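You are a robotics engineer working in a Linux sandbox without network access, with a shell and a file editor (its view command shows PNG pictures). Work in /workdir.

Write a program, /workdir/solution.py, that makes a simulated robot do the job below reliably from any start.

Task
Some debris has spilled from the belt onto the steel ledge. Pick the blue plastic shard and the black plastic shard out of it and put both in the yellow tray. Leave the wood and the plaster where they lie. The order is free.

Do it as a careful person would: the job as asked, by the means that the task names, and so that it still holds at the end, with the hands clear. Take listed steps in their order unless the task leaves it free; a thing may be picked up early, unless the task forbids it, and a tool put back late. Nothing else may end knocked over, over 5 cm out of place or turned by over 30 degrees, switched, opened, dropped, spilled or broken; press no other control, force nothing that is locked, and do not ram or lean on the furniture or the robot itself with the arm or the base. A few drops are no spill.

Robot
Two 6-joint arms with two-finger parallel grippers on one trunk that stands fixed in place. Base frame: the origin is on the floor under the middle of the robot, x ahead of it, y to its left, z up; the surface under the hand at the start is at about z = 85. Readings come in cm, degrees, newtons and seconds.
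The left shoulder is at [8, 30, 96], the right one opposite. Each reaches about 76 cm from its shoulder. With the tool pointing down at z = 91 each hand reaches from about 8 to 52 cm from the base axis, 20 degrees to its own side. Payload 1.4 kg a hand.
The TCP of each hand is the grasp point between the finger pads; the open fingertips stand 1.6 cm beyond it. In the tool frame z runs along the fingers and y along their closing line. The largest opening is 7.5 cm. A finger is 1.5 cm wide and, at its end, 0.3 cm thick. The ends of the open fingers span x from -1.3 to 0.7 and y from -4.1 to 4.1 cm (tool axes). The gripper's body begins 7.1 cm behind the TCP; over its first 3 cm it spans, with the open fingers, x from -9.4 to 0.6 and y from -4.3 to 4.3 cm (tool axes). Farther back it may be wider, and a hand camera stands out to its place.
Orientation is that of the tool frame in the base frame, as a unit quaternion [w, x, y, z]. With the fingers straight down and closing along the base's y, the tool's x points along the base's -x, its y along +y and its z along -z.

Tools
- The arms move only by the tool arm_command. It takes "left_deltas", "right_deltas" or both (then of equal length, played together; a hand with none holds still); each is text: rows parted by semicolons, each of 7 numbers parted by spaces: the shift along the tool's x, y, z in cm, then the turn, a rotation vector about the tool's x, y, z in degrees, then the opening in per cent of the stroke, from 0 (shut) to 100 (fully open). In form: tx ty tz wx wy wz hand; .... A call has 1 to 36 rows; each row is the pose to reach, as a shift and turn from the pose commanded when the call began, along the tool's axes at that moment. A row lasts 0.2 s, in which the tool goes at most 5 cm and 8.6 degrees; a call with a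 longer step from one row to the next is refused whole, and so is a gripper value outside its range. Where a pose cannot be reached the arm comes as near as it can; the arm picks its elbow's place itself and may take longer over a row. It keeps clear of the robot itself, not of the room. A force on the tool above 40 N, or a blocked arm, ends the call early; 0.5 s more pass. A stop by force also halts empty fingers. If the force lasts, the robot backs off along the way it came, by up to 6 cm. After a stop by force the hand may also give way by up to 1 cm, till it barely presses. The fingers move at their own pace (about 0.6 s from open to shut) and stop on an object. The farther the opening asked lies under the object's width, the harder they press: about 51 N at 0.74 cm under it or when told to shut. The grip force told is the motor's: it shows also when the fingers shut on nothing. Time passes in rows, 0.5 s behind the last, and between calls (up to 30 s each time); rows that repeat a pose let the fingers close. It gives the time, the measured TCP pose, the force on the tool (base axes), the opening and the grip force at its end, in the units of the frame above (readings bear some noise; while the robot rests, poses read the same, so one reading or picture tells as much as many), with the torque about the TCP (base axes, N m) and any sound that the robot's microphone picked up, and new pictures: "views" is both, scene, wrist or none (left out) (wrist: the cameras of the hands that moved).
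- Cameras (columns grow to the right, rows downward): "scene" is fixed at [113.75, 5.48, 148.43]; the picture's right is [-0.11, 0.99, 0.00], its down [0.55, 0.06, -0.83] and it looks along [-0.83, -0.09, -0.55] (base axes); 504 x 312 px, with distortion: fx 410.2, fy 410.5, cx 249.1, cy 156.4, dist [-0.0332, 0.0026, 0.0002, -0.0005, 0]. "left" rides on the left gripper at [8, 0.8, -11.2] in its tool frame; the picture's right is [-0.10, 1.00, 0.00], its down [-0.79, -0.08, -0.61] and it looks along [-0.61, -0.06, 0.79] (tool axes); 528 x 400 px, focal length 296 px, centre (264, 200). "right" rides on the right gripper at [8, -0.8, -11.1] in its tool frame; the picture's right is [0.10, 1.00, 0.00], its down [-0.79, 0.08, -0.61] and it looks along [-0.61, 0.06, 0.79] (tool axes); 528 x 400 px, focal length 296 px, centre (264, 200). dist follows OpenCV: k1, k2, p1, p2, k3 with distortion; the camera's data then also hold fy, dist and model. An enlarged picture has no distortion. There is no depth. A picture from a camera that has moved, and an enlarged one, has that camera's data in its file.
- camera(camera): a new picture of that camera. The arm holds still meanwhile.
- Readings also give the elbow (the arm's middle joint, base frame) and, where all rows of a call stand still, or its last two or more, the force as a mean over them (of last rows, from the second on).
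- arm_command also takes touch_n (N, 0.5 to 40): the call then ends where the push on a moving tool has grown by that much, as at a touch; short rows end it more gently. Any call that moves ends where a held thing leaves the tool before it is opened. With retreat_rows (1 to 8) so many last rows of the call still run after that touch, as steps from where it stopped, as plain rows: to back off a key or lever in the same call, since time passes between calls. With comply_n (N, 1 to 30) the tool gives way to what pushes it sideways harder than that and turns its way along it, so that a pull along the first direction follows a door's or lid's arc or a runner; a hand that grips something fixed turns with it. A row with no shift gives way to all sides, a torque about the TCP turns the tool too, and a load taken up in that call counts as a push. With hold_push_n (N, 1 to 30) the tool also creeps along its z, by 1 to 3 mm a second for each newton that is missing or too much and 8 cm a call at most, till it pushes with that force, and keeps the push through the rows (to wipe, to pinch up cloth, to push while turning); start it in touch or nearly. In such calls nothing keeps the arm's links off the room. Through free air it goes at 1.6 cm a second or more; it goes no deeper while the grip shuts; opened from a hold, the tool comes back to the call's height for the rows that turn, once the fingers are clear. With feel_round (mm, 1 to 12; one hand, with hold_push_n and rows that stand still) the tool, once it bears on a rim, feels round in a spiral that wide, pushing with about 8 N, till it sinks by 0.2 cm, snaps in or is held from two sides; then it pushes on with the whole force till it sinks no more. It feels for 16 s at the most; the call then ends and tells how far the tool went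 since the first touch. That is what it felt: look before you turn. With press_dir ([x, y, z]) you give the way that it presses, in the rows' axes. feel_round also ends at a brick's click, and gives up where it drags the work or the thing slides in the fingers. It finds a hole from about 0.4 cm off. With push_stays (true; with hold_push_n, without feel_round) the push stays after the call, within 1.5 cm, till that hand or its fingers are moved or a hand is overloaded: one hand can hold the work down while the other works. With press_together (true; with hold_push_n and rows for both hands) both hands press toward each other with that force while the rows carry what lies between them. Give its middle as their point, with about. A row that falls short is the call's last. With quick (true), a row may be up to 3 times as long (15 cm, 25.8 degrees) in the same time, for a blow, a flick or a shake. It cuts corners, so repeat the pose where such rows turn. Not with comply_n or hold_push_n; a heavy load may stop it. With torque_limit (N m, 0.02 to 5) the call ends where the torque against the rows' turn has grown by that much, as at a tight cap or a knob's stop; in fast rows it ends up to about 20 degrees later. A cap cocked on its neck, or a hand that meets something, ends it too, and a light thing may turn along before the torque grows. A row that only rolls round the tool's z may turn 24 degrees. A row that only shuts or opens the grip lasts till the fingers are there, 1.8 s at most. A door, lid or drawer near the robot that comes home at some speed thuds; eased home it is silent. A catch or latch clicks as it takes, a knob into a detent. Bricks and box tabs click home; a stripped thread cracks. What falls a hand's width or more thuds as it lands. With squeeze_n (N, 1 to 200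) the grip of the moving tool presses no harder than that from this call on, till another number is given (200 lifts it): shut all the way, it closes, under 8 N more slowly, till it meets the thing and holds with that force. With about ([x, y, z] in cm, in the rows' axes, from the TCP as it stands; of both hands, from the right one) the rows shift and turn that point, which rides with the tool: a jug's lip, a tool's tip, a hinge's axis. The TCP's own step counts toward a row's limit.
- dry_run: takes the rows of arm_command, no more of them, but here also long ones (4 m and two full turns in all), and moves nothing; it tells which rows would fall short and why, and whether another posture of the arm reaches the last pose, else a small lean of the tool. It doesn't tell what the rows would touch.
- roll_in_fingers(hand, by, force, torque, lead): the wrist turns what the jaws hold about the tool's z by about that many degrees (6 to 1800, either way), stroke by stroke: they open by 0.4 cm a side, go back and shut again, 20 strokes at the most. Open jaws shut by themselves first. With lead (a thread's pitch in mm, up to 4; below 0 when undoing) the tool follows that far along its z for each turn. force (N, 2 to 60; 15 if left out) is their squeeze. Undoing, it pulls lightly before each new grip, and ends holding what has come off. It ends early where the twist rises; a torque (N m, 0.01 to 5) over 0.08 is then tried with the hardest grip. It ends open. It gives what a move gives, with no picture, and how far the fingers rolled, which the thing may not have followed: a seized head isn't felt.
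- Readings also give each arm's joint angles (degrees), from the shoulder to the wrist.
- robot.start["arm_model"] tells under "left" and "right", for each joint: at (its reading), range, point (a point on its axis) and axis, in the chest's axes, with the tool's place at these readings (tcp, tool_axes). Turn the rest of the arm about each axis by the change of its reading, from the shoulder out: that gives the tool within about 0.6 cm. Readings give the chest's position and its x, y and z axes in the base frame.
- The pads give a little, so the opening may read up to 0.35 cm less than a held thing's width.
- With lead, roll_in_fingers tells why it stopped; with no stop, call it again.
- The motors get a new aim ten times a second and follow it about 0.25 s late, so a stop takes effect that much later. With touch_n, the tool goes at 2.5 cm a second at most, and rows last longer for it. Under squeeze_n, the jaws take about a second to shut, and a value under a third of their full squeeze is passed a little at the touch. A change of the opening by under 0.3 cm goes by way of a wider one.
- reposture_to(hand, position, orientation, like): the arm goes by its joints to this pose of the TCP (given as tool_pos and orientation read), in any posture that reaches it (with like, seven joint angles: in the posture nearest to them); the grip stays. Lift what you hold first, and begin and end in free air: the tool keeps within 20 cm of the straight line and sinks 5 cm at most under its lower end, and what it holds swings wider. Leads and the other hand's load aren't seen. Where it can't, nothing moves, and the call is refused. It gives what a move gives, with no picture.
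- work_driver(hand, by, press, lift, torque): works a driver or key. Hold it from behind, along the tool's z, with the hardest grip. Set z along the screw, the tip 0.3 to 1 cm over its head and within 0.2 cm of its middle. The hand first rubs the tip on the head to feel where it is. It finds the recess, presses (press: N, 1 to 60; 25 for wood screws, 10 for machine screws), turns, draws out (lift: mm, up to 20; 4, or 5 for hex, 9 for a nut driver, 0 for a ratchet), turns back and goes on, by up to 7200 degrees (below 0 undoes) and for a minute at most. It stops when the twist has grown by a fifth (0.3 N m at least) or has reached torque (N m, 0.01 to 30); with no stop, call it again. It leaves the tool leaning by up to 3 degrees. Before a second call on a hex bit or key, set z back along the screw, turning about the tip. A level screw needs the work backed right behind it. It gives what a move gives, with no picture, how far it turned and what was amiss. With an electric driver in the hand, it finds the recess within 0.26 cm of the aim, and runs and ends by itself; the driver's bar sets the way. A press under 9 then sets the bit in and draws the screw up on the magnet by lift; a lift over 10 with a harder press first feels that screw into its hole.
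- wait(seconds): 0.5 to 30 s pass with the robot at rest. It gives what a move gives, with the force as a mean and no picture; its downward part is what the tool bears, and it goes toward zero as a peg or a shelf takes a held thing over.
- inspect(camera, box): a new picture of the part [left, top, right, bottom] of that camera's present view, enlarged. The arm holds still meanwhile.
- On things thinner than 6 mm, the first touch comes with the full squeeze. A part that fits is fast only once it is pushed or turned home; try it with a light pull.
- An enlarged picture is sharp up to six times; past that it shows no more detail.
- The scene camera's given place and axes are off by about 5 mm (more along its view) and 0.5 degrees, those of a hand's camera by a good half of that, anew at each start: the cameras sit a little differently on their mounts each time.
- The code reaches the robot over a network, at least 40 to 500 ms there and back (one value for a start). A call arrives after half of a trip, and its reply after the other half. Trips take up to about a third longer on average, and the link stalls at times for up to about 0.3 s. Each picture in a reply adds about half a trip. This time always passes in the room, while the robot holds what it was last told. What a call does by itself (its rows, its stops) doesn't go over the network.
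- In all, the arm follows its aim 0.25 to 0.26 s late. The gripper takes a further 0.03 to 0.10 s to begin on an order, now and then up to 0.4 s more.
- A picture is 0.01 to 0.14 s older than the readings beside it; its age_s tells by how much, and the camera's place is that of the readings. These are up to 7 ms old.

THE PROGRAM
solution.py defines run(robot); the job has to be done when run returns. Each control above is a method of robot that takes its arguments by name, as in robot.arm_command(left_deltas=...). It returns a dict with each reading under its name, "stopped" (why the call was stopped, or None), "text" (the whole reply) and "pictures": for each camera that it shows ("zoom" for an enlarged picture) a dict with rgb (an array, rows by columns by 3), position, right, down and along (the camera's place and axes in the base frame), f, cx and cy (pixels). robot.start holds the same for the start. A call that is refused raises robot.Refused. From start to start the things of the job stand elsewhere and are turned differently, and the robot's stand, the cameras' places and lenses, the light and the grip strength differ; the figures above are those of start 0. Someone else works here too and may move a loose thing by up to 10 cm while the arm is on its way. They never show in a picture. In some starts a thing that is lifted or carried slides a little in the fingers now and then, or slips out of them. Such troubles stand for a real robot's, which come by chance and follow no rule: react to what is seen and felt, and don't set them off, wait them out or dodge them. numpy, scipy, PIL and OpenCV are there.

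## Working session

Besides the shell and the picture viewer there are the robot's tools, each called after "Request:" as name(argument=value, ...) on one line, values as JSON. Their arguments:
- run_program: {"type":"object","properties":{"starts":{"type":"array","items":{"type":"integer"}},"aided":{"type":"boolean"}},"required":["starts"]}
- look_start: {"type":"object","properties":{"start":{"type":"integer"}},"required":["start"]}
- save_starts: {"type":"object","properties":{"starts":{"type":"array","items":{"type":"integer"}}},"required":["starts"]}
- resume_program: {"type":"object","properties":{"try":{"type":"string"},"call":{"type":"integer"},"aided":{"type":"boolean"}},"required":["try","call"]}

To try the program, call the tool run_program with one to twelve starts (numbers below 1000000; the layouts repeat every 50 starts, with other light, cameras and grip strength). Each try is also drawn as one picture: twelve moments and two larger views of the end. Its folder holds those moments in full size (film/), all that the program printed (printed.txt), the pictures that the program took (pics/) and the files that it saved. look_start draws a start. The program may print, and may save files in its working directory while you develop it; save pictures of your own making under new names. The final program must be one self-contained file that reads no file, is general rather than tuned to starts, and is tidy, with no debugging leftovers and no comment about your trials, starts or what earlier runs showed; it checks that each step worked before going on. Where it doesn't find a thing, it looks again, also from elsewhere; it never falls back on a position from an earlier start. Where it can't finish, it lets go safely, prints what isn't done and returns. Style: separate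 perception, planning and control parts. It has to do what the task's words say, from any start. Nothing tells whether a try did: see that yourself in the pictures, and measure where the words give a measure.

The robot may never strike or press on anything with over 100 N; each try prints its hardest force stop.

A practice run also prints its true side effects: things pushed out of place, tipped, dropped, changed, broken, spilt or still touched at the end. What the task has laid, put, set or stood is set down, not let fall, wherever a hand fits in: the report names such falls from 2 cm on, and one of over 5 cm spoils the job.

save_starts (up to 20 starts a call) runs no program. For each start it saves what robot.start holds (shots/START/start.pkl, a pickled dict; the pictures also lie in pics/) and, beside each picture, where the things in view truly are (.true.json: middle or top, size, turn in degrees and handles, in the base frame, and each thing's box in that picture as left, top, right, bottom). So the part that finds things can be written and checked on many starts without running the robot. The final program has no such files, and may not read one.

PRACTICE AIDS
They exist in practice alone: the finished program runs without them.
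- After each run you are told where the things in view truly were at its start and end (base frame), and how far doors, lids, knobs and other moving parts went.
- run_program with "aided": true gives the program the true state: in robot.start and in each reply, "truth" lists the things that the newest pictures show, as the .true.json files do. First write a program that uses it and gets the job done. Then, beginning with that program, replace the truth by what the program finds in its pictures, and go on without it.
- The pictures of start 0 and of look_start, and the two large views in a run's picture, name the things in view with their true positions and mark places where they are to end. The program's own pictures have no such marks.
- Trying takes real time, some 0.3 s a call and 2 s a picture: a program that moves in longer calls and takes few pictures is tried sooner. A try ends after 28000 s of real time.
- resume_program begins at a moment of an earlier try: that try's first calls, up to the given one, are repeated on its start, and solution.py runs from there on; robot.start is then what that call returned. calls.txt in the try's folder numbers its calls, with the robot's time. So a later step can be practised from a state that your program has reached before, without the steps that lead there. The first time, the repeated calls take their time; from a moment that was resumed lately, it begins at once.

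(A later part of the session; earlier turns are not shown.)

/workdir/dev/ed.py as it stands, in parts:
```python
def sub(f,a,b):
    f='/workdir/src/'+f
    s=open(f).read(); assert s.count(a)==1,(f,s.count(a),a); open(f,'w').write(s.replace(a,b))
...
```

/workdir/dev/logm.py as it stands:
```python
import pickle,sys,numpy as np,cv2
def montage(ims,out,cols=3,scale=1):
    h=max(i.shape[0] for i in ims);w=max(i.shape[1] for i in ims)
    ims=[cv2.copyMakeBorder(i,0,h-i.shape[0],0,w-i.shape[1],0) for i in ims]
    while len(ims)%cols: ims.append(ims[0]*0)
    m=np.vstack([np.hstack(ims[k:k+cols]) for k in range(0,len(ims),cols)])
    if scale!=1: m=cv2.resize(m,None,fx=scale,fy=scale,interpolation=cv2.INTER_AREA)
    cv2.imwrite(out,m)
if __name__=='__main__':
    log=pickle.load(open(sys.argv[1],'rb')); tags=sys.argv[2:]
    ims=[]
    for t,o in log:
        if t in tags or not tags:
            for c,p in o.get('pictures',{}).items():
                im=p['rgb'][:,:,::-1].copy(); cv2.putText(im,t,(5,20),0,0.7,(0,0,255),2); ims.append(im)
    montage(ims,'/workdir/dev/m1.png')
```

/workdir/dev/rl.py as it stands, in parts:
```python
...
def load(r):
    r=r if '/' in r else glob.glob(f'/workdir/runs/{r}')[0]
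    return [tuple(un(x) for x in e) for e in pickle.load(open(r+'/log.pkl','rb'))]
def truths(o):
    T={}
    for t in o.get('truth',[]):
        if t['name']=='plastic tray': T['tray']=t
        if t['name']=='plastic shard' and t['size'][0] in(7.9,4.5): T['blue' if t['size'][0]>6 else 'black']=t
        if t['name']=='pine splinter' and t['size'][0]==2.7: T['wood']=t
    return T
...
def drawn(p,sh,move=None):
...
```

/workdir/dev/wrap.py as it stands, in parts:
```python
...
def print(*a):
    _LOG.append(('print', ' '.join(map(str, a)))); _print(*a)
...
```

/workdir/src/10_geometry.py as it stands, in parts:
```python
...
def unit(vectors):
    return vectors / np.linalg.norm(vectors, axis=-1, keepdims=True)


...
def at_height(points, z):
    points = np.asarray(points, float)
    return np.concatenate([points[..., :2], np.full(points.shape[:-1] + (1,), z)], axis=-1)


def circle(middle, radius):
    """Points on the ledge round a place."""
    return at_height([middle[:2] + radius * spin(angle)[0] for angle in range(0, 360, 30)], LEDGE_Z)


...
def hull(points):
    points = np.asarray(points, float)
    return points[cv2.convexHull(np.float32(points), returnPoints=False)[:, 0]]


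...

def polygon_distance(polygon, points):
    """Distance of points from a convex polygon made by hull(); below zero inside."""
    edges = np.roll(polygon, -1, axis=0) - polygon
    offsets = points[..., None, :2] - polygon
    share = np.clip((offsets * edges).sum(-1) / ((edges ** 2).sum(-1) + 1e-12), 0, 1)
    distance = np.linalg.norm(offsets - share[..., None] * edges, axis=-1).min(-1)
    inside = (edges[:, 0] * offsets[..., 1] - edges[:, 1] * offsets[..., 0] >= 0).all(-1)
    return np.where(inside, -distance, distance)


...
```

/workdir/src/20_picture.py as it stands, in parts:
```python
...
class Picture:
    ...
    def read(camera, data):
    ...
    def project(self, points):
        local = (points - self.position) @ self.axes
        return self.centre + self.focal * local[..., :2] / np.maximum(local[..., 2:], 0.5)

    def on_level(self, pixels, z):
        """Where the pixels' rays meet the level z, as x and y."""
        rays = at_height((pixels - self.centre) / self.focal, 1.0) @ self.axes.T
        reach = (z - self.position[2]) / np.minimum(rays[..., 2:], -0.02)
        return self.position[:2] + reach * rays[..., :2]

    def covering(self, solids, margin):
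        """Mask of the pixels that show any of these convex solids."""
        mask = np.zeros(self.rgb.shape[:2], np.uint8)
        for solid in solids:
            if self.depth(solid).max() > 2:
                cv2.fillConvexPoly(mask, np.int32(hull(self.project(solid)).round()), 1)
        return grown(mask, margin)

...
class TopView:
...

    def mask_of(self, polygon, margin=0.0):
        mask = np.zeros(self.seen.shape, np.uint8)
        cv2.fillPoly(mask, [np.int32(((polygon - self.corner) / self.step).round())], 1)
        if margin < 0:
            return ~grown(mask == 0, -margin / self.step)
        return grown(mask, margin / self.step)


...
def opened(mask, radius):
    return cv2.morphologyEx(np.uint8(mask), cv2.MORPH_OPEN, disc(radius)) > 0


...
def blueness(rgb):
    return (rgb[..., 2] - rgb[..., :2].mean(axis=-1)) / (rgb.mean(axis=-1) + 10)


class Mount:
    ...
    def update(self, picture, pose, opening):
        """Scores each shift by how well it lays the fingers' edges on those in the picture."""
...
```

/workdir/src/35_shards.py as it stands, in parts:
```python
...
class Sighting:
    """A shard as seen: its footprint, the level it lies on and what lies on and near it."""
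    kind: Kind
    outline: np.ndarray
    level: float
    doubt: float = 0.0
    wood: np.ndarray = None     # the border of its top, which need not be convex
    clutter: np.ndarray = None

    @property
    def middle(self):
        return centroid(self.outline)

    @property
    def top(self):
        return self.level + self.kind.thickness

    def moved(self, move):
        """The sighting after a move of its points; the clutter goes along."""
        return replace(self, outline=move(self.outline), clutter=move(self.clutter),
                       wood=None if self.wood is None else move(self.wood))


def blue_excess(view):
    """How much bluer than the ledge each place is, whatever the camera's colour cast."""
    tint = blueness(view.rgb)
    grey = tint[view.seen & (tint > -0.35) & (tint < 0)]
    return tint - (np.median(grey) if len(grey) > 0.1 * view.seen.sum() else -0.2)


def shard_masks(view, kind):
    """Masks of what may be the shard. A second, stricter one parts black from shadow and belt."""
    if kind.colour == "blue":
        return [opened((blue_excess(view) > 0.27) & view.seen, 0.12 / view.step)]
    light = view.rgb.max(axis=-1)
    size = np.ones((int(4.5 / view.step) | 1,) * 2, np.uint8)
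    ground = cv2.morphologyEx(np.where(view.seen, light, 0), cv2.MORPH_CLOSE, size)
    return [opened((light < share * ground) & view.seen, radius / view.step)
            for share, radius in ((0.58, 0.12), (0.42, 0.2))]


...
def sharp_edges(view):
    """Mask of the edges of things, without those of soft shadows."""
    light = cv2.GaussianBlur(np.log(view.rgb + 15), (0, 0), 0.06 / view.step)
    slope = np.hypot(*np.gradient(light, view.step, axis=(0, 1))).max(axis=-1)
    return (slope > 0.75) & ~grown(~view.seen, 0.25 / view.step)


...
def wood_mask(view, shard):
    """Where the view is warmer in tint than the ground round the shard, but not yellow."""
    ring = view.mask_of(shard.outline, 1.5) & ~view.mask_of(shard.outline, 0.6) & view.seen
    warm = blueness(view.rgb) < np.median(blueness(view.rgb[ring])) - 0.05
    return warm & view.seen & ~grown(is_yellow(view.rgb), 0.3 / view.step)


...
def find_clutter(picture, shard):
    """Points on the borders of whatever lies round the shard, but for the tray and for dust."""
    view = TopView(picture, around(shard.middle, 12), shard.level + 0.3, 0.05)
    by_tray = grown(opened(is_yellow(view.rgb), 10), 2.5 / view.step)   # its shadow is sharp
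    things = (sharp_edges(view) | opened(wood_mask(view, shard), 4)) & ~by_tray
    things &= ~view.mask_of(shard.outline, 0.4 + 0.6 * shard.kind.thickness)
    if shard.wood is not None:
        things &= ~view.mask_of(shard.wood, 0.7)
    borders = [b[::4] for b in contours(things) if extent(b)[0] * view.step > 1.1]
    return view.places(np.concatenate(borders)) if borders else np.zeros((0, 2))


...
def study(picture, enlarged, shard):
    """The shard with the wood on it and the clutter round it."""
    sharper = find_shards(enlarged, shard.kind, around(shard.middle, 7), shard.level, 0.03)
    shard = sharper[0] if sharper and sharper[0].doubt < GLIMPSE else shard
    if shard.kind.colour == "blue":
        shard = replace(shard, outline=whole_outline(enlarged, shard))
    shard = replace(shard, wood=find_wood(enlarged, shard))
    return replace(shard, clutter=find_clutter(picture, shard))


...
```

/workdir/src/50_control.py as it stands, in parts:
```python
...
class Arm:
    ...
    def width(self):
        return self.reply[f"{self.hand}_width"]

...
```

View /workdir/dev/m1.png

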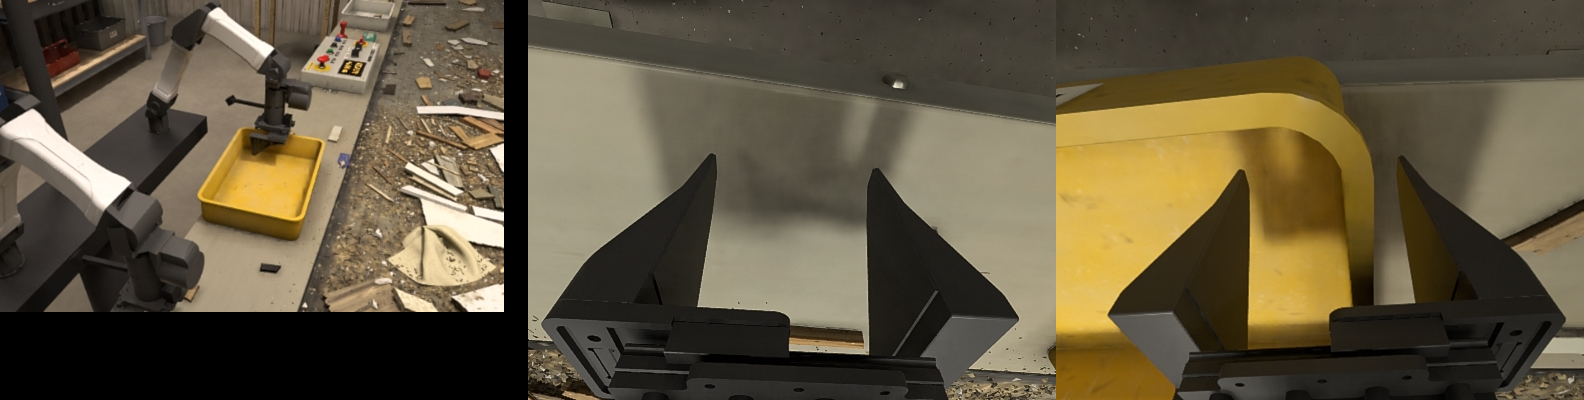

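```bash
cd /workdir; cat dev/t14.py | head -50; sed -n 30,70p dev/rl.py; python3 dev/rl.py 027_start23 8 32 | cut -c1-200
```

```text
# detection regression on dev/set
__name__='x'; exec(open('/workdir/dev/rl.py').read())
ims=[]
for f in sorted(glob.glob(f'/workdir/dev/set/{sys.argv[1] if len(sys.argv)>1 else ""}*.pkl')):
    S=pickle.load(open(f,'rb')); t0=time.time(); line={k:'' for k in SHARDS}
    for n,where,d,T in S:
        p=Picture(**d)
        for k in SHARDS:
            if k.colour not in T: continue
            c=np.array(T[k.colour]['centre']); ex='examine' in where and p.camera!='scene'
            px=p.project(c); inview=(px>15).all() and (px<np.array(p.rgb.shape[1::-1])-15).all() and not p.hidden[int(px[1]),int(px[0])] and p.depth(c)>2
            tray=Tray(np.array(T['tray']['centre'][:2]),T['tray']['yaw']); inview=inview and (tray.clearance(np.linspace(c+.3*UP,p.position,200))>0).all()
            if ex and not(inview and np.linalg.norm(p.position-c)<30): continue
            F=find_shards(p,k,around(c,15),85,.05) if ex else find_shards(p,k,WORK_AREA,85,.1)
            good=[s for s in F if np.linalg.norm(s.middle-c[:2])<3.5]; bad=[s for s in F if np.linalg.norm(s.middle-c[:2])>=3.5]
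            tag=('E' if ex else p.camera[0])+str(n)
            if good: line[k]+=f' {tag}:{good[0].doubt:.1f}'
            elif inview: line[k]+=f' {tag}:MISS'
            for b in bad[:2]: line[k]+=f' [{tag} {b.middle.round(0)}:{b.doubt:.1f}]'
            for s,txt in [(b.middle,'FALSE') for b in bad[:1]]+([(c[:2],'MISS')] if inview and not good and p.camera!='scene' else []):
                q=np.int32(p.project(at_height(s,85.4))); im=cv2.copyMakeBorder(p.rgb[...,::-1].copy(),50,50,50,50,0)[q[1]:q[1]+100,q[0]:q[0]+100]
                if im.shape[:2]==(100,100): im=cv2.resize(im,None,fx=2,fy=2); cv2.putText(im,f'{f[-6:-4]} {tag} {k.colour[:3]} {txt}',(3,14),0,.45,(0,0,255),1); ims.append(im)
    for k in SHARDS: print(f[-15:-4],k.colour,line[k])
    print('  ',round(time.time()-t0),'s',flush=True)
if ims: montage(ims[:48],'/workdir/dev/m1.png',8)
        for q in p.project(at_height(sh.clutter,sh.level+.3)): cv2.circle(im,np.int32(q),1,(255,0,255))
    return im
_seen={}
def changed(o):
    s=''
    for k,t in truths(o).items():
        v=f"{k}{t['centre']}{t['yaw']:.0f}"+(f" tilt{t['tilt']}" if t.get('tilt') else '')
        if _seen.get(k)!=v: s+=' '+v; _seen[k]=v
    return s
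if __name__=='__main__':
    L=load(sys.argv[1]); lo,hi=(map(int,sys.argv[2:4]) if len(sys.argv)>3 and sys.argv[2][0]!='-' else (0,9999)); n=0; ims=[]; ch={h:Chain(L[0][3],h) for h in SIDES}
    for e in L:
        if e[0]=='call': n=e[4]
        if not lo<=n<=hi: 
            if e[0]=='>play': h,aim,err=e[1]
            continue
        if e[0]=='>play': h,aim,err=e[1]
        elif e[0]=='call' and n and '-q' not in sys.argv or e[0]=='call' and n and (e[3].get('stopped') or 'grip' in e[1] or 'set_fingers<set_down' in e[1]):
            o=e[3]
            if 'left_width' not in o: continue
            ch[h].error=err; r=tool_reading(o,h); P=ch[h].true_pose(r,joint_reading(o,h)[ch[h].live])
            print(n,f"{o['clock']:.0f}s",e[1][:28],h[0],'tip',P.tip.round(2),'lag',(r.tip-aim.tip).round(2),turn_vector(r.axes@aim.axes.T).round(1),'w',o[h+'_width'],'F',o[h+'_force'][2],o['stopped'] or '','OOR' if 'out of reach' in o['text'] else '',changed(o))
        elif e[0]=='study':
            sh=e[2]; print('   study',sh.kind.colour,None if sh is None else (sh.middle.round(2),np.round(extent(sh.outline),1),round(sh.doubt,1),sh.wood is not None)); ims.append(drawn(e[1][0],sh)); ims.append(drawn(e[1][1],sh)); cv2.putText(ims[-1],str(n),(5,20),0,.7,(0,0,255),2)
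        elif e[0]=='find_bare_wood':
            sh=e[2]; print('   bare wood',None if sh is None else ((centroid(sh.wood)-centroid(e[1][1])).round(2),turn_between(e[1][1],sh.wood))); ims.append(drawn(e[1][0],sh)); cv2.putText(ims[-1],str(n),(5,20),0,.7,(0,0,255),2)
        elif e[0]=='refind':
            p,sh=e[1]; m=asmove(e[2]); print('   refind',None if m is None else ((m(sh.middle)-sh.middle).round(2),round(np.degrees(np.arctan2(*(e[2][1]-e[2][0])[::-1])),1))); ims.append(drawn(p,sh,m)); cv2.putText(ims[-1],str(n),(5,20),0,.7,(0,0,255),2)
        elif e[0]=='>home_in': g=e[1][2]; print('   GRASP',g.pose.tip.round(2),f"y{np.degrees(np.arctan2(-g.pose.axes[0,1],g.pose.axes[1,1])):.0f}p{np.degrees(np.arcsin(-g.pose.axes[2,0])):.0f}",'op',g.opening,'' if g.slide is None else f'SLIDE{g.slide.round(1)}','cost',round(g.cost,1),'state',e[1][3].round(1)[[0,1,2,9,10,11,12,13,14,15,16,17,18,19,20]])
        elif e[0]=='best_supported': print('   leads',[p.round(1) for p in e[2]],len(e[1][0]))
        elif e[0] in('print','cpu'): print('  ',e)
    if ims: montage(ims[:12],'/workdir/dev/m1.png',3)
8 24s play<follow<go l tip [ 32.9   41.97 101.17] lag [ 0.08 -0.03 -0.12] [0.1 0.4 0.2] w 0.59 F 3.0    blue[49.8, 29.5, 85.1]-74 tray[52.9, 5.9, 88.7]93 black[59.4, -28.2, 85.4]-59 wood[50.0, 27.4, 8
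9 26s play<follow<go r tip [ 34.68 -39.9  102.37] lag [-0.12  0.1   0.03] [ 0.2 -0.3  0. ] w 0.53 F -2.8   
10 27s play<rest<look_from r tip [ 34.68 -39.9  102.37] lag [-0.12  0.1   0.03] [ 0.2 -0.3  0. ] w 0.53 F -2.5   
11 32s play<follow<go r tip [ 34.93 -21.87 102.19] lag [ 0.13  0.13 -0.15] [0.1 0.8 0.2] w 0.53 F 2.1   
12 33s play<rest<look_from r tip [ 34.92 -21.86 102.19] lag [ 0.12  0.14 -0.15] [0.1 0.8 0.2] w 0.53 F 2.1   
13 37s play<follow<go r tip [ 45.8  -30.02 100.53] lag [ 0.   -0.02  0.19] [-0.4 -0.9 -0.3] w 0.53 F -2.5   
14 38s play<rest<look_from r tip [ 45.8  -30.02 100.53] lag [ 0.   -0.02  0.19] [-0.4 -0.9 -0.3] w 0.53 F -3.3   
   leads [] 0
   leads [array([49.8, 30. ])] 9
   ('print', 'black shard: it is not to be seen')
15 52s play<follow<go r tip [ 32.82 -42.05 101.19] lag [ 0.   -0.05 -0.09] [0.1 0.6 0.1] w 0.53 F 2.3   
16 56s play<follow<go l tip [49.78 24.1  99.56] lag [-0.17  0.06  0.29] [ 0.2 -0.2  0.4] w 0.59 F -1.9   
17 57s play<rest<look_from l tip [49.78 24.1  99.56] lag [-0.17  0.06  0.29] [ 0.2 -0.2  0.4] w 0.59 F -2.6   
18 62s play<follow<go l tip [40.09 47.91 99.9 ] lag [ 0.29 -0.08 -0.44] [-0.4  0.2 -0.5] w 0.59 F 4.2   
19 63s play<rest<look_from l tip [40.08 47.94 99.89] lag [ 0.28 -0.06 -0.45] [-0.4  0.2 -0.4] w 0.59 F 1.0   
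20 69s play<follow<go l tip [ 29.01  30.05 100.4 ] lag [0.16 0.05 0.02] [-0.4  0.2 -0.1] w 0.59 F 1.2   
21 70s play<rest<look_from l tip [ 29.01  30.05 100.4 ] lag [0.16 0.05 0.02] [-0.4  0.2 -0.1] w 0.59 F 1.7   
22 73s play<follow<go l tip [ 32.35  41.82 101.25] lag [-0.46 -0.18 -0.04] [-0.2  0.5  0.3] w 0.59 F -1.9   
23 77s play<follow<go r tip [ 49.74 -24.31  99.48] lag [-0.22 -0.27  0.21] [-0.2 -0.3 -0.4] w 0.53 F -3.5   
24 78s play<rest<look_from r tip [ 49.74 -24.31  99.48] lag [-0.22 -0.27  0.21] [-0.2 -0.3 -0.4] w 0.53 F -3.9   
25 83s play<follow<go r tip [ 40.1  -47.88  99.89] lag [ 0.29  0.12 -0.45] [0.5 0.3 0.6] w 0.53 F 1.6   
26 84s play<rest<look_from r tip [ 40.1  -47.88  99.89] lag [ 0.29  0.12 -0.45] [0.5 0.3 0.6] w 0.53 F 0.9   
27 89s play<follow<go r tip [ 28.9  -29.91 100.36] lag [ 0.05  0.09 -0.02] [0.3 0.5 0. ] w 0.53 F 3.3   
28 90s play<rest<look_from r tip [ 28.88 -29.88 100.33] lag [ 0.03  0.12 -0.05] [0.3 0.6 0.1] w 0.53 F 2.3   
   leads [array([ 59.3, -28.2])] 2
   leads [array([50. , 29.7])] 7
29 104s play<follow<go r tip [ 57.49 -28.31  93.31] lag [ 0.   -0.13  0.11] [ 0.4 -0.2  0. ] w 0.53 F 1.7   
30 105s play<rest<look_from r tip [ 57.48 -28.3   93.3 ] lag [-0.01 -0.12  0.1 ] [ 0.4 -0.2  0. ] w 0.53 F 1.1   
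   study black (array([ 59.54, -28.28]), array([4.2, 1.7]), 1.0, False)
   GRASP [ 58.94 -27.23  85.  ] y-54p24 op 3.6  cost 5.5 state [52.8  5.7 92.9 -0.6  1.7 -3.8  0.2 -0.2  0.2  2.3 -1.2  4.9 -0.1  0.2 -0.2]
32 118s play<follow<go r tip [ 59.   -27.32  89.18] lag [ 0.07 -0.09  0.69] [ 0.5 -0.7  0. ] w 3.6 F 2.3   
```

View /workdir/dev/m1.png

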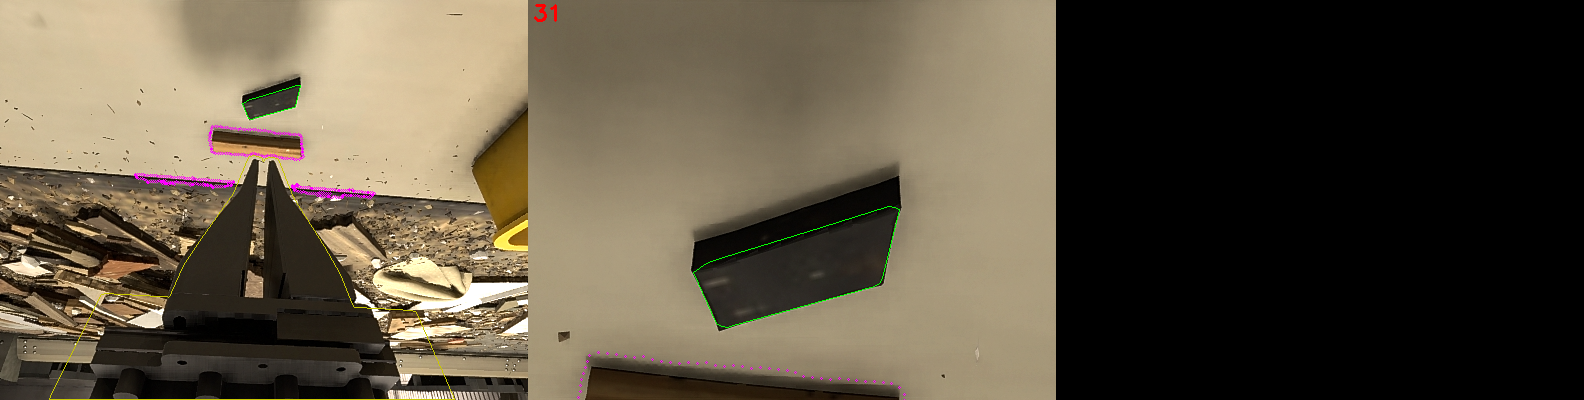

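```bash
cd /workdir; python3 - <<'E'
import cv2,glob,sys
sys.path.insert(0,'/workdir/dev')
from logm import montage
import pickle
L=pickle.load(open('/workdir/runs/027_start23/log.pkl','rb'))
ims=[]
for e in L:
    if e[0]=='call' and e[4] in (3,10,12,14,24,26):
        for c,p in e[3]['pictures'].items():
            if c!='scene' and e[4]>3 or c=='scene' and e[4]==3: ims.append(p['rgb'][...,::-1].copy()); cv2.putText(ims[-1],str(e[4]),(5,20),0,.7,(0,0,255),2)
montage(ims,'/workdir/dev/m1.png')
E
```

```text
(no output)
```

View /workdir/dev/m1.png

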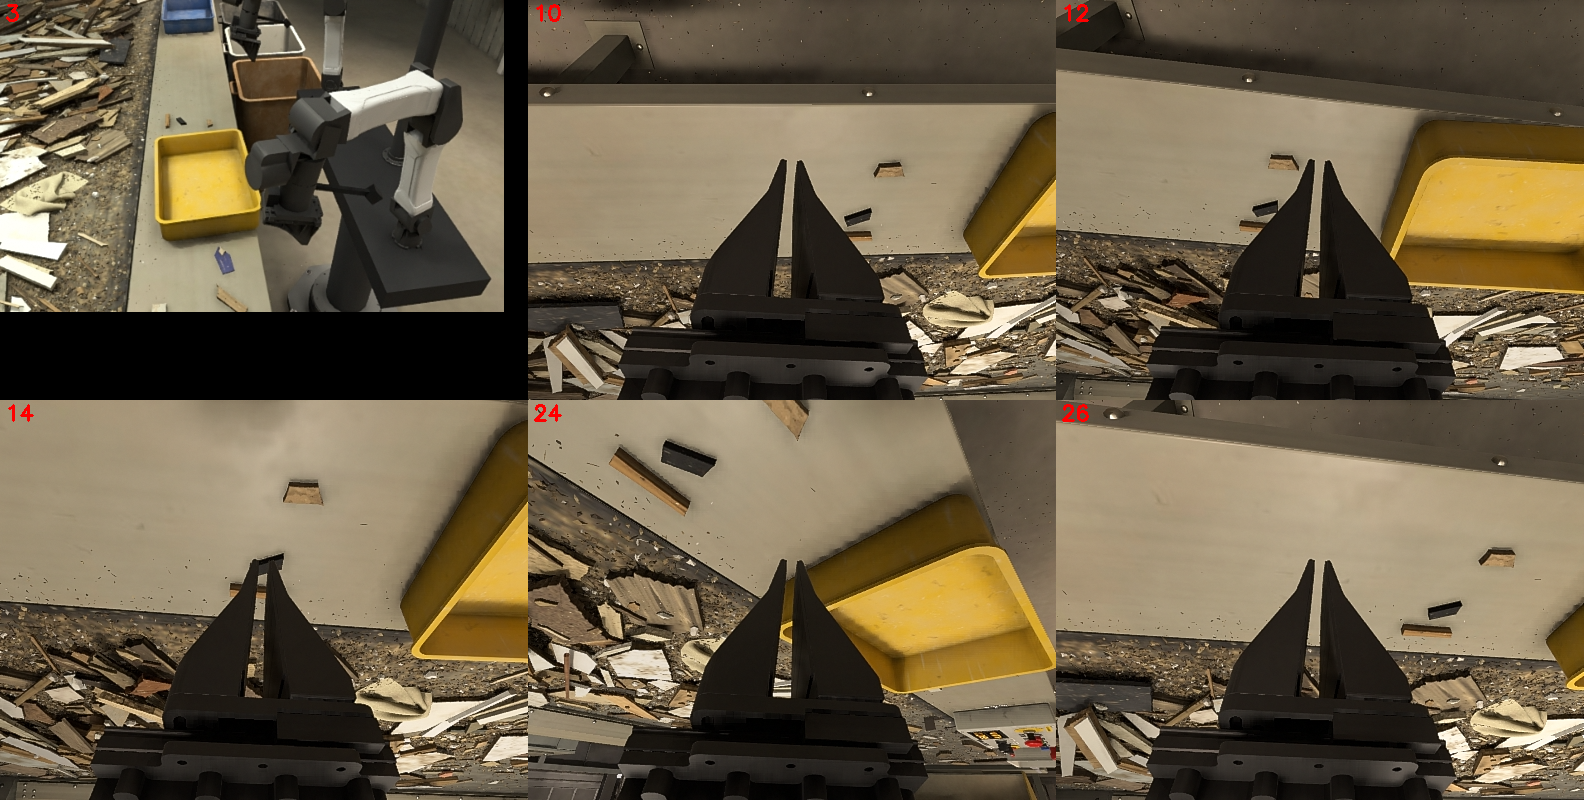

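```bash
cd /workdir; python3 - <<'E'
import sys
sys.argv=['x']
__name__='x'; exec(open('/workdir/dev/rl.py').read())
L=load('/workdir/runs/027_start25'); ims=[]
for e in L:
    if e[0]=='study':
        p=e[1][0]; sh=e[2]; ims.append(drawn(p,sh)); print(sh.middle.round(1), 'top of view',p.on_level(np.array([[264.,0]]),85).round(1))
montage(ims[:9],'/workdir/dev/m1.png',3)
E
```

```text
[ 66.3 -19.3] top of view [[ 59.4 -20.7]]
[ 62.7 -20. ] top of view [[ 57.4 -20.1]]
[56.2 -0.5] top of view [[49.6 -4. ]]
[66.7 30.1] top of view [[58.9 30.3]]
[62.7 30. ] top of view [[55.1 30.4]]
[58.7 29.9] top of view [[52.7 30.5]]
[54.3 28.8] top of view [[47.7 29.1]]
[55.  28.6] top of view [[48.  29.6]]
[54.9 28.4] top of view [[49.7 29.1]]
[54.9 28.4] top of view [[49.2 29. ]]
[54.9 28.5] top of view [[49.1 29. ]]
[54.9 28.5] top of view [[49.1 29. ]]
[55.  28.5] top of view [[49.1 28.9]]
```

View /workdir/dev/m1.png

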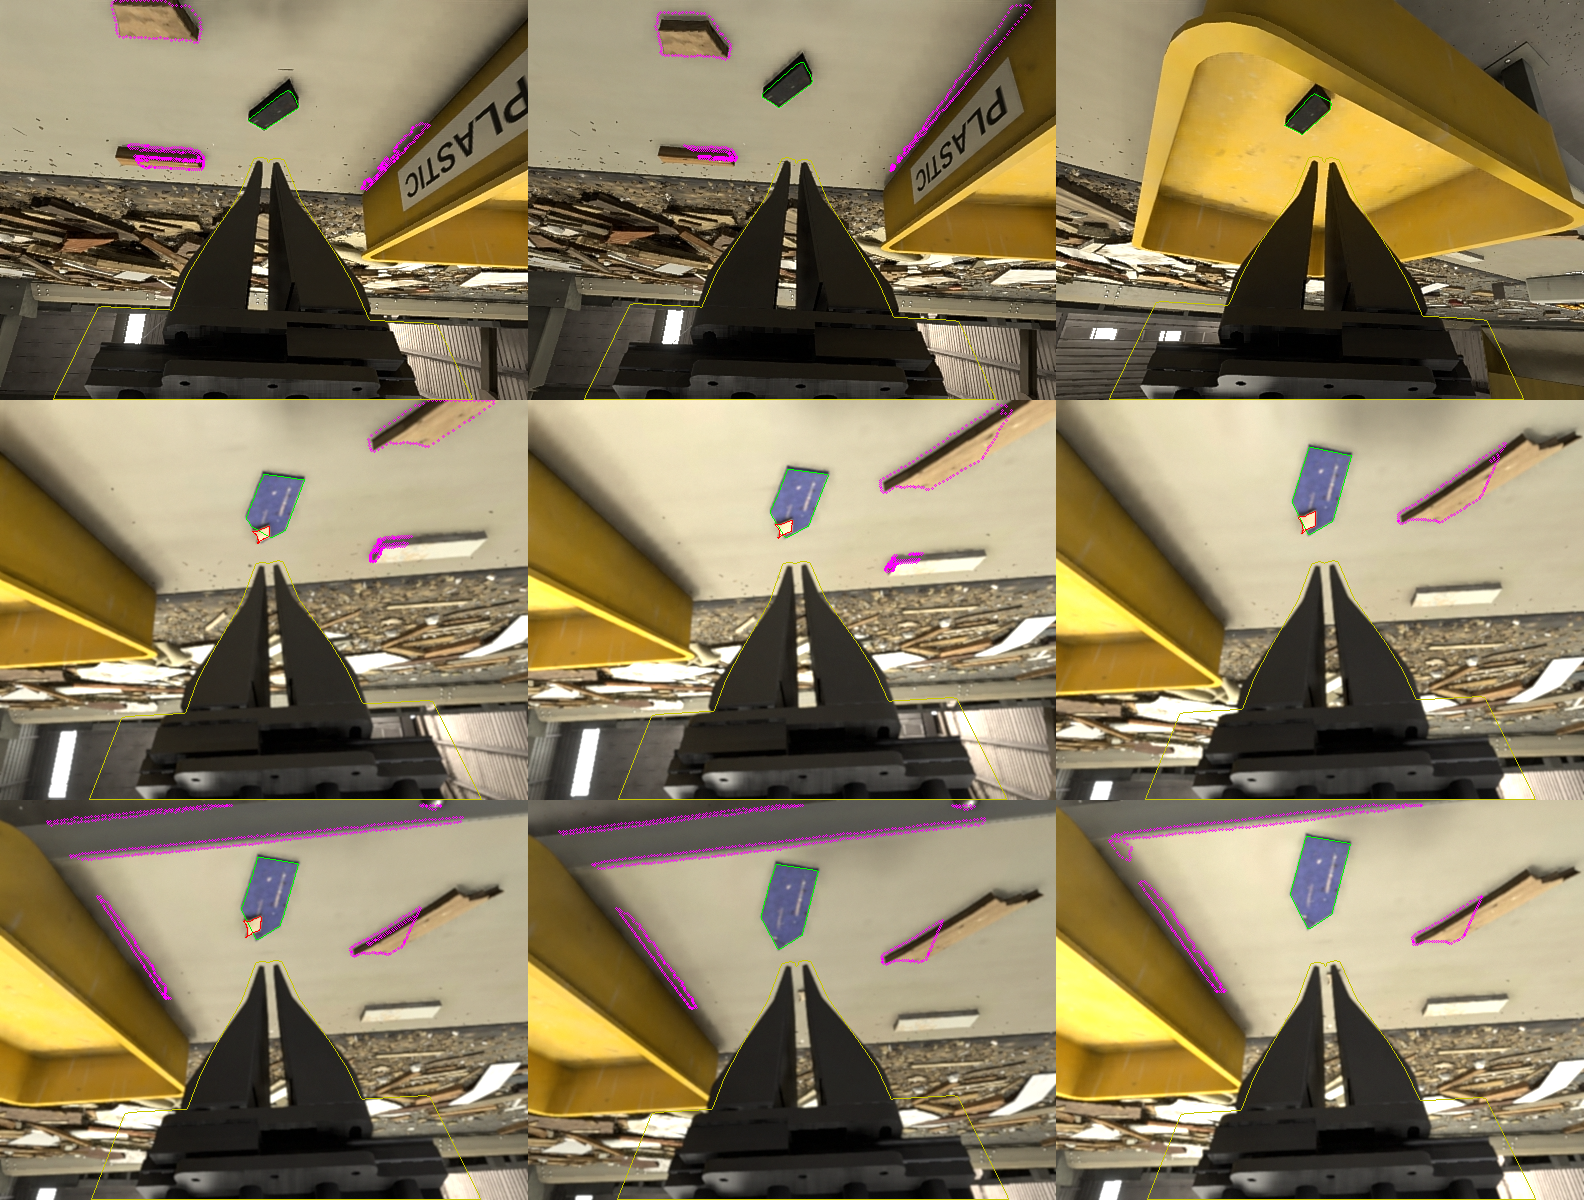

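```bash
cd /workdir; cat > dev/t29.py <<'E'
import sys
__name__='x'; exec(open('/workdir/dev/rl.py').read())
for r in sorted(sum((glob.glob(f'/workdir/runs/{a}*') for a in sys.argv[1:]),[])):
    try: L=load(r)
    except Exception as ex: continue
    T={}; cur=None
    for e in L:
        if e[0]=='>home_in':
            h,sh,g,state=e[1]; cur=(h,sh,g,[]) if g.slide is not None else None
        if e[0]=='call' and 'left_width' in e[3]:
            o=e[3]; T.update(truths(o))
            if cur: cur[3].append((e[1],np.array(T[cur[1].kind.colour]['centre'][:2]) if cur[1].kind.colour in T else None,np.array(o[cur[0]+'_tool_pos']),o[cur[0]+'_force'][2]))
            if cur and 'look_from' in e[1] and 'rest' in e[1]:
                c=cur[3]; k=max(i for i,x in enumerate(c) if 'track' in x[0])
                if len(c)>k+3 and c[k][1] is not None:
                    u=unit(cur[2].slide)
                    print(r[-12:],cur[1].kind.colour,c[k][1],'slide %.1f'%np.linalg.norm(cur[2].slide),'F',c[k+1][3],'tip %.1f'%((c[k+2][2]-c[k][2])[:2]@u),'shard %.1f'%((c[k+2][1]-c[k][1])@u),'after %.1f'%((c[-1][1]-c[k][1])@u))
                cur=None
E
python3 dev/t29.py 018 024 025 027
```

```text
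/018_start59 blue [54.2 19.3] slide 6.3 F 7.0 tip 4.6 shard 3.4 after 4.2
/018_start62 blue [54.4 21.4] slide 5.9 F 5.9 tip 4.4 shard 3.3 after 4.0
/018_start62 blue [50.4 22.1] slide 6.3 F 4.4 tip 4.9 shard 3.8 after 4.1
024_start107 blue [53.1 31.5] slide 3.9 F 7.1 tip 2.0 shard 1.6 after 2.4
/024_start50 blue [49.5 23.1] slide 6.3 F 8.6 tip 4.6 shard 4.1 after 4.3
/024_start52 blue [51.7 30.7] slide 3.9 F 9.2 tip 1.2 shard 0.8 after 2.4
/024_start55 blue [56.9 29.8] slide 2.0 F 8.7 tip 0.2 shard 0.0 after 0.8
/024_start55 blue [56.2 29.8] slide 5.9 F 6.7 tip 3.3 shard 2.4 after 3.9
/024_start59 blue [54.1 19.4] slide 5.9 F 6.4 tip 4.0 shard 3.1 after 4.3
/024_start60 blue [60.5 26.7] slide 5.9 F 5.8 tip 3.9 shard 3.1 after 4.0
/024_start65 blue [56.8 34.7] slide 6.3 F 4.9 tip 4.8 shard 4.1 after 5.4
/024_start65 blue [51.4 35.7] slide 3.9 F 8.5 tip 1.9 shard 1.2 after 2.0
/024_start65 blue [50.4 37. ] slide 2.0 F 6.2 tip 0.6 shard 0.2 after 0.4
/024_start66 black [ 56.7 -21. ] slide 4.7 F 6.3 tip 2.8 shard 2.2 after 3.4
/024_start66 blue [64.3 29. ] slide 6.3 F 2.2 tip 5.0 shard 3.2 after 3.8
/024_start66 blue [60.6 29. ] slide 6.3 F 4.7 tip 4.6 shard 3.5 after 4.2
/024_start66 blue [56.4 29. ] slide 3.9 F 5.6 tip 2.5 shard 1.9 after 2.4
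/024_start68 black [ 67.  -27.1] slide 4.7 F 4.4 tip 3.8 shard 3.2 after 3.9
/024_start68 black [ 63.8 -28.5] slide 4.7 F 2.7 tip 4.1 shard 2.3 after 2.2
/024_start68 black [ 62.3 -29. ] slide 4.7 F 6.3 tip 2.8 shard 2.2 after 3.5
/024_start68 black [ 58.9 -29. ] slide 4.7 F 7.3 tip 2.5 shard 2.0 after 3.5
/024_start68 blue [49.4 18. ] slide 2.0 F 6.2 tip 0.9 shard 0.5 after 0.5
025_start101 blue [46.9 28.3] slide 3.9 F 8.3 tip 2.5 shard 2.0 after 2.3
025_start104 blue [39.9 35.6] slide 1.9 F 10.5 tip 0.3 shard 0.0 after 0.3
025_start104 blue [39.8 35.3] slide 2.0 F 10.3 tip 0.2 shard 0.1 after 0.4
025_start104 blue [39.5 35.1] slide 1.9 F 9.2 tip 0.3 shard 0.0 after 0.4
025_start104 blue [39.3 34.7] slide 1.9 F 9.6 tip 0.4 shard 0.1 after 0.5
/027_start22 blue [42.4 35.4] slide 2.0 F 9.4 tip 0.4 shard 0.0 after 0.4
/027_start22 blue [42.1 35.6] slide 2.0 F 10.4 tip 0.1 shard 0.1 after 0.3
/027_start22 blue [42.4 35.7] slide 2.0 F 10.2 tip 0.5 shard 0.1 after 0.3
/027_start22 blue [42.4 35.8] slide 2.0 F 9.9 tip 0.3 shard 0.0 after 0.2
/027_start22 blue [42.2 35.8] slide 1.9 F 9.0 tip 0.4 shard 0.0 after 0.4
/027_start22 blue [41.9 36. ] slide 2.0 F 11.1 tip 0.4 shard 0.0 after 0.3
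/027_start22 blue [41.7 36.1] slide 2.0 F 8.5 tip 0.4 shard 0.1 after 0.2
/027_start22 blue [41.6 36.3] slide 1.9 F 9.6 tip 0.5 shard 0.0 after 0.2
/027_start22 blue [41.5 36.5] slide 2.0 F 10.6 tip 0.5 shard 0.1 after 0.4
/027_start25 black [ 66.7 -19.2] slide 4.7 F 4.5 tip 3.4 shard 2.5 after 3.8
/027_start25 blue [67.7 29.9] slide 5.9 F 3.3 tip 5.0 shard 3.4 after 4.0
/027_start25 blue [64.2 29.9] slide 6.3 F 4.0 tip 4.8 shard 3.9 after 4.7
/027_start25 blue [59.6 29.8] slide 6.3 F 6.3 tip 4.6 shard 3.1 after 3.9
/027_start28 blue [64.3 35.8] slide 6.3 F 2.4 tip 5.3 shard 3.6 after 4.0
/027_start28 blue [61.2 36.9] slide 6.3 F 5.5 tip 4.6 shard 3.6 after 4.6
/027_start28 blue [57.  37.9] slide 6.3 F 4.8 tip 4.4 shard 3.5 after 4.9
```

```bash
cd /workdir; cat > /tmp/e.py <<'E'
exec(open('/workdir/dev/ed.py').read())
# geometry
sub('10_geometry.py','''def polygon_distance(polygon, points):''','''def heading(polygon):
    """The angle of a polygon's long axis."""
    _, (length, width), angle = cv2.minAreaRect(np.float32(polygon))
    return angle if length > width else angle + 90


def polygon_distance(polygon, points):''')
# perception
sub('20_picture.py','''    def covering(self, solids, margin):''','''    def field(self, z):
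        """The part of the level z that the picture spans."""
        rows, columns, _ = self.rgb.shape
        return hull(self.on_level(np.array(list(product((0, columns), (0, rows)))), z))

    def covering(self, solids, margin):''')
sub('35_shards.py','''    clutter: np.ndarray = None
''','''    clutter: np.ndarray = None
    field: np.ndarray = None    # the ground that was searched for clutter
''')
sub('35_shards.py','''    return replace(shard, clutter=find_clutter(picture, shard))
''','''    return replace(shard, clutter=find_clutter(picture, shard), field=picture.field(shard.level))
''')
sub('35_shards.py','''    light = view.rgb.max(axis=-1)
    size = np.ones((int(4.5 / view.step) | 1,) * 2, np.uint8)
    ground = cv2.morphologyEx(np.where(view.seen, light, 0), cv2.MORPH_CLOSE, size)
''','''    light = view.rgb.max(axis=-1)
    ground = view.without_dips(light, 4.5)
''')
sub('20_picture.py','''    def mask_of(self, polygon, margin=0.0):''','''    def without_dips(self, values, width):
        """A value for each place, with the dips filled in that are narrower than the width."""
        square = np.ones((int(width / self.step) | 1,) * 2, np.uint8)
        return cv2.morphologyEx(np.where(self.seen, values, values.min()), cv2.MORPH_CLOSE, square)

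    def mask_of(self, polygon, margin=0.0):''')
sub('35_shards.py','''    things = (sharp_edges(view) | opened(wood_mask(view, shard), 4)) & ~by_tray
''','''    tint = blueness(view.rgb)
    patches = tint < view.without_dips(tint, 3.0) - 0.05                # and warm far round it
    things = (sharp_edges(view) | opened(wood_mask(view, shard) & patches, 4)) & ~by_tray
''')
E
python3 /tmp/e.py
cat > dev/t30.py <<'E'
# clutter: logged against new
import sys
__name__='x'; exec(open('/workdir/dev/rl.py').read())
ims=[];N=0
for r in sorted(sum((glob.glob(f'/workdir/runs/{a}*') for a in sys.argv[1:]),[])):
    try: L=load(r)
    except Exception as ex: continue
    n=0
    for e in L:
        if e[0]=='call': n=e[4]
        if e[0]=='study':
            p=e[1][0]; sh=e[2]; new=find_clutter(p,sh); old=sh.clutter; N+=1
            near=old[polygon_distance(sh.outline,old)<5] if len(old) else old
            if not len(near): continue
            d=np.linalg.norm(near[:,None]-new,axis=-1).min(axis=1,initial=9)
            if (d>.5).sum()>5:
                im=drawn(p,replace(sh,clutter=new))
                for q in p.project(at_height(near[d>.5],85.3)): cv2.circle(im,np.int32(q),1,(0,0,255))
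                im=im[:220,110:420].copy(); cv2.putText(im,f'{r[-12:]} {n}',(3,14),0,.45,(0,0,255),1); ims.append(im)
print(N,len(ims))
montage(ims[:35],'/workdir/dev/m1.png',5)
E
python3 dev/t30.py 018 024 025 027
```

```text
260 40
```

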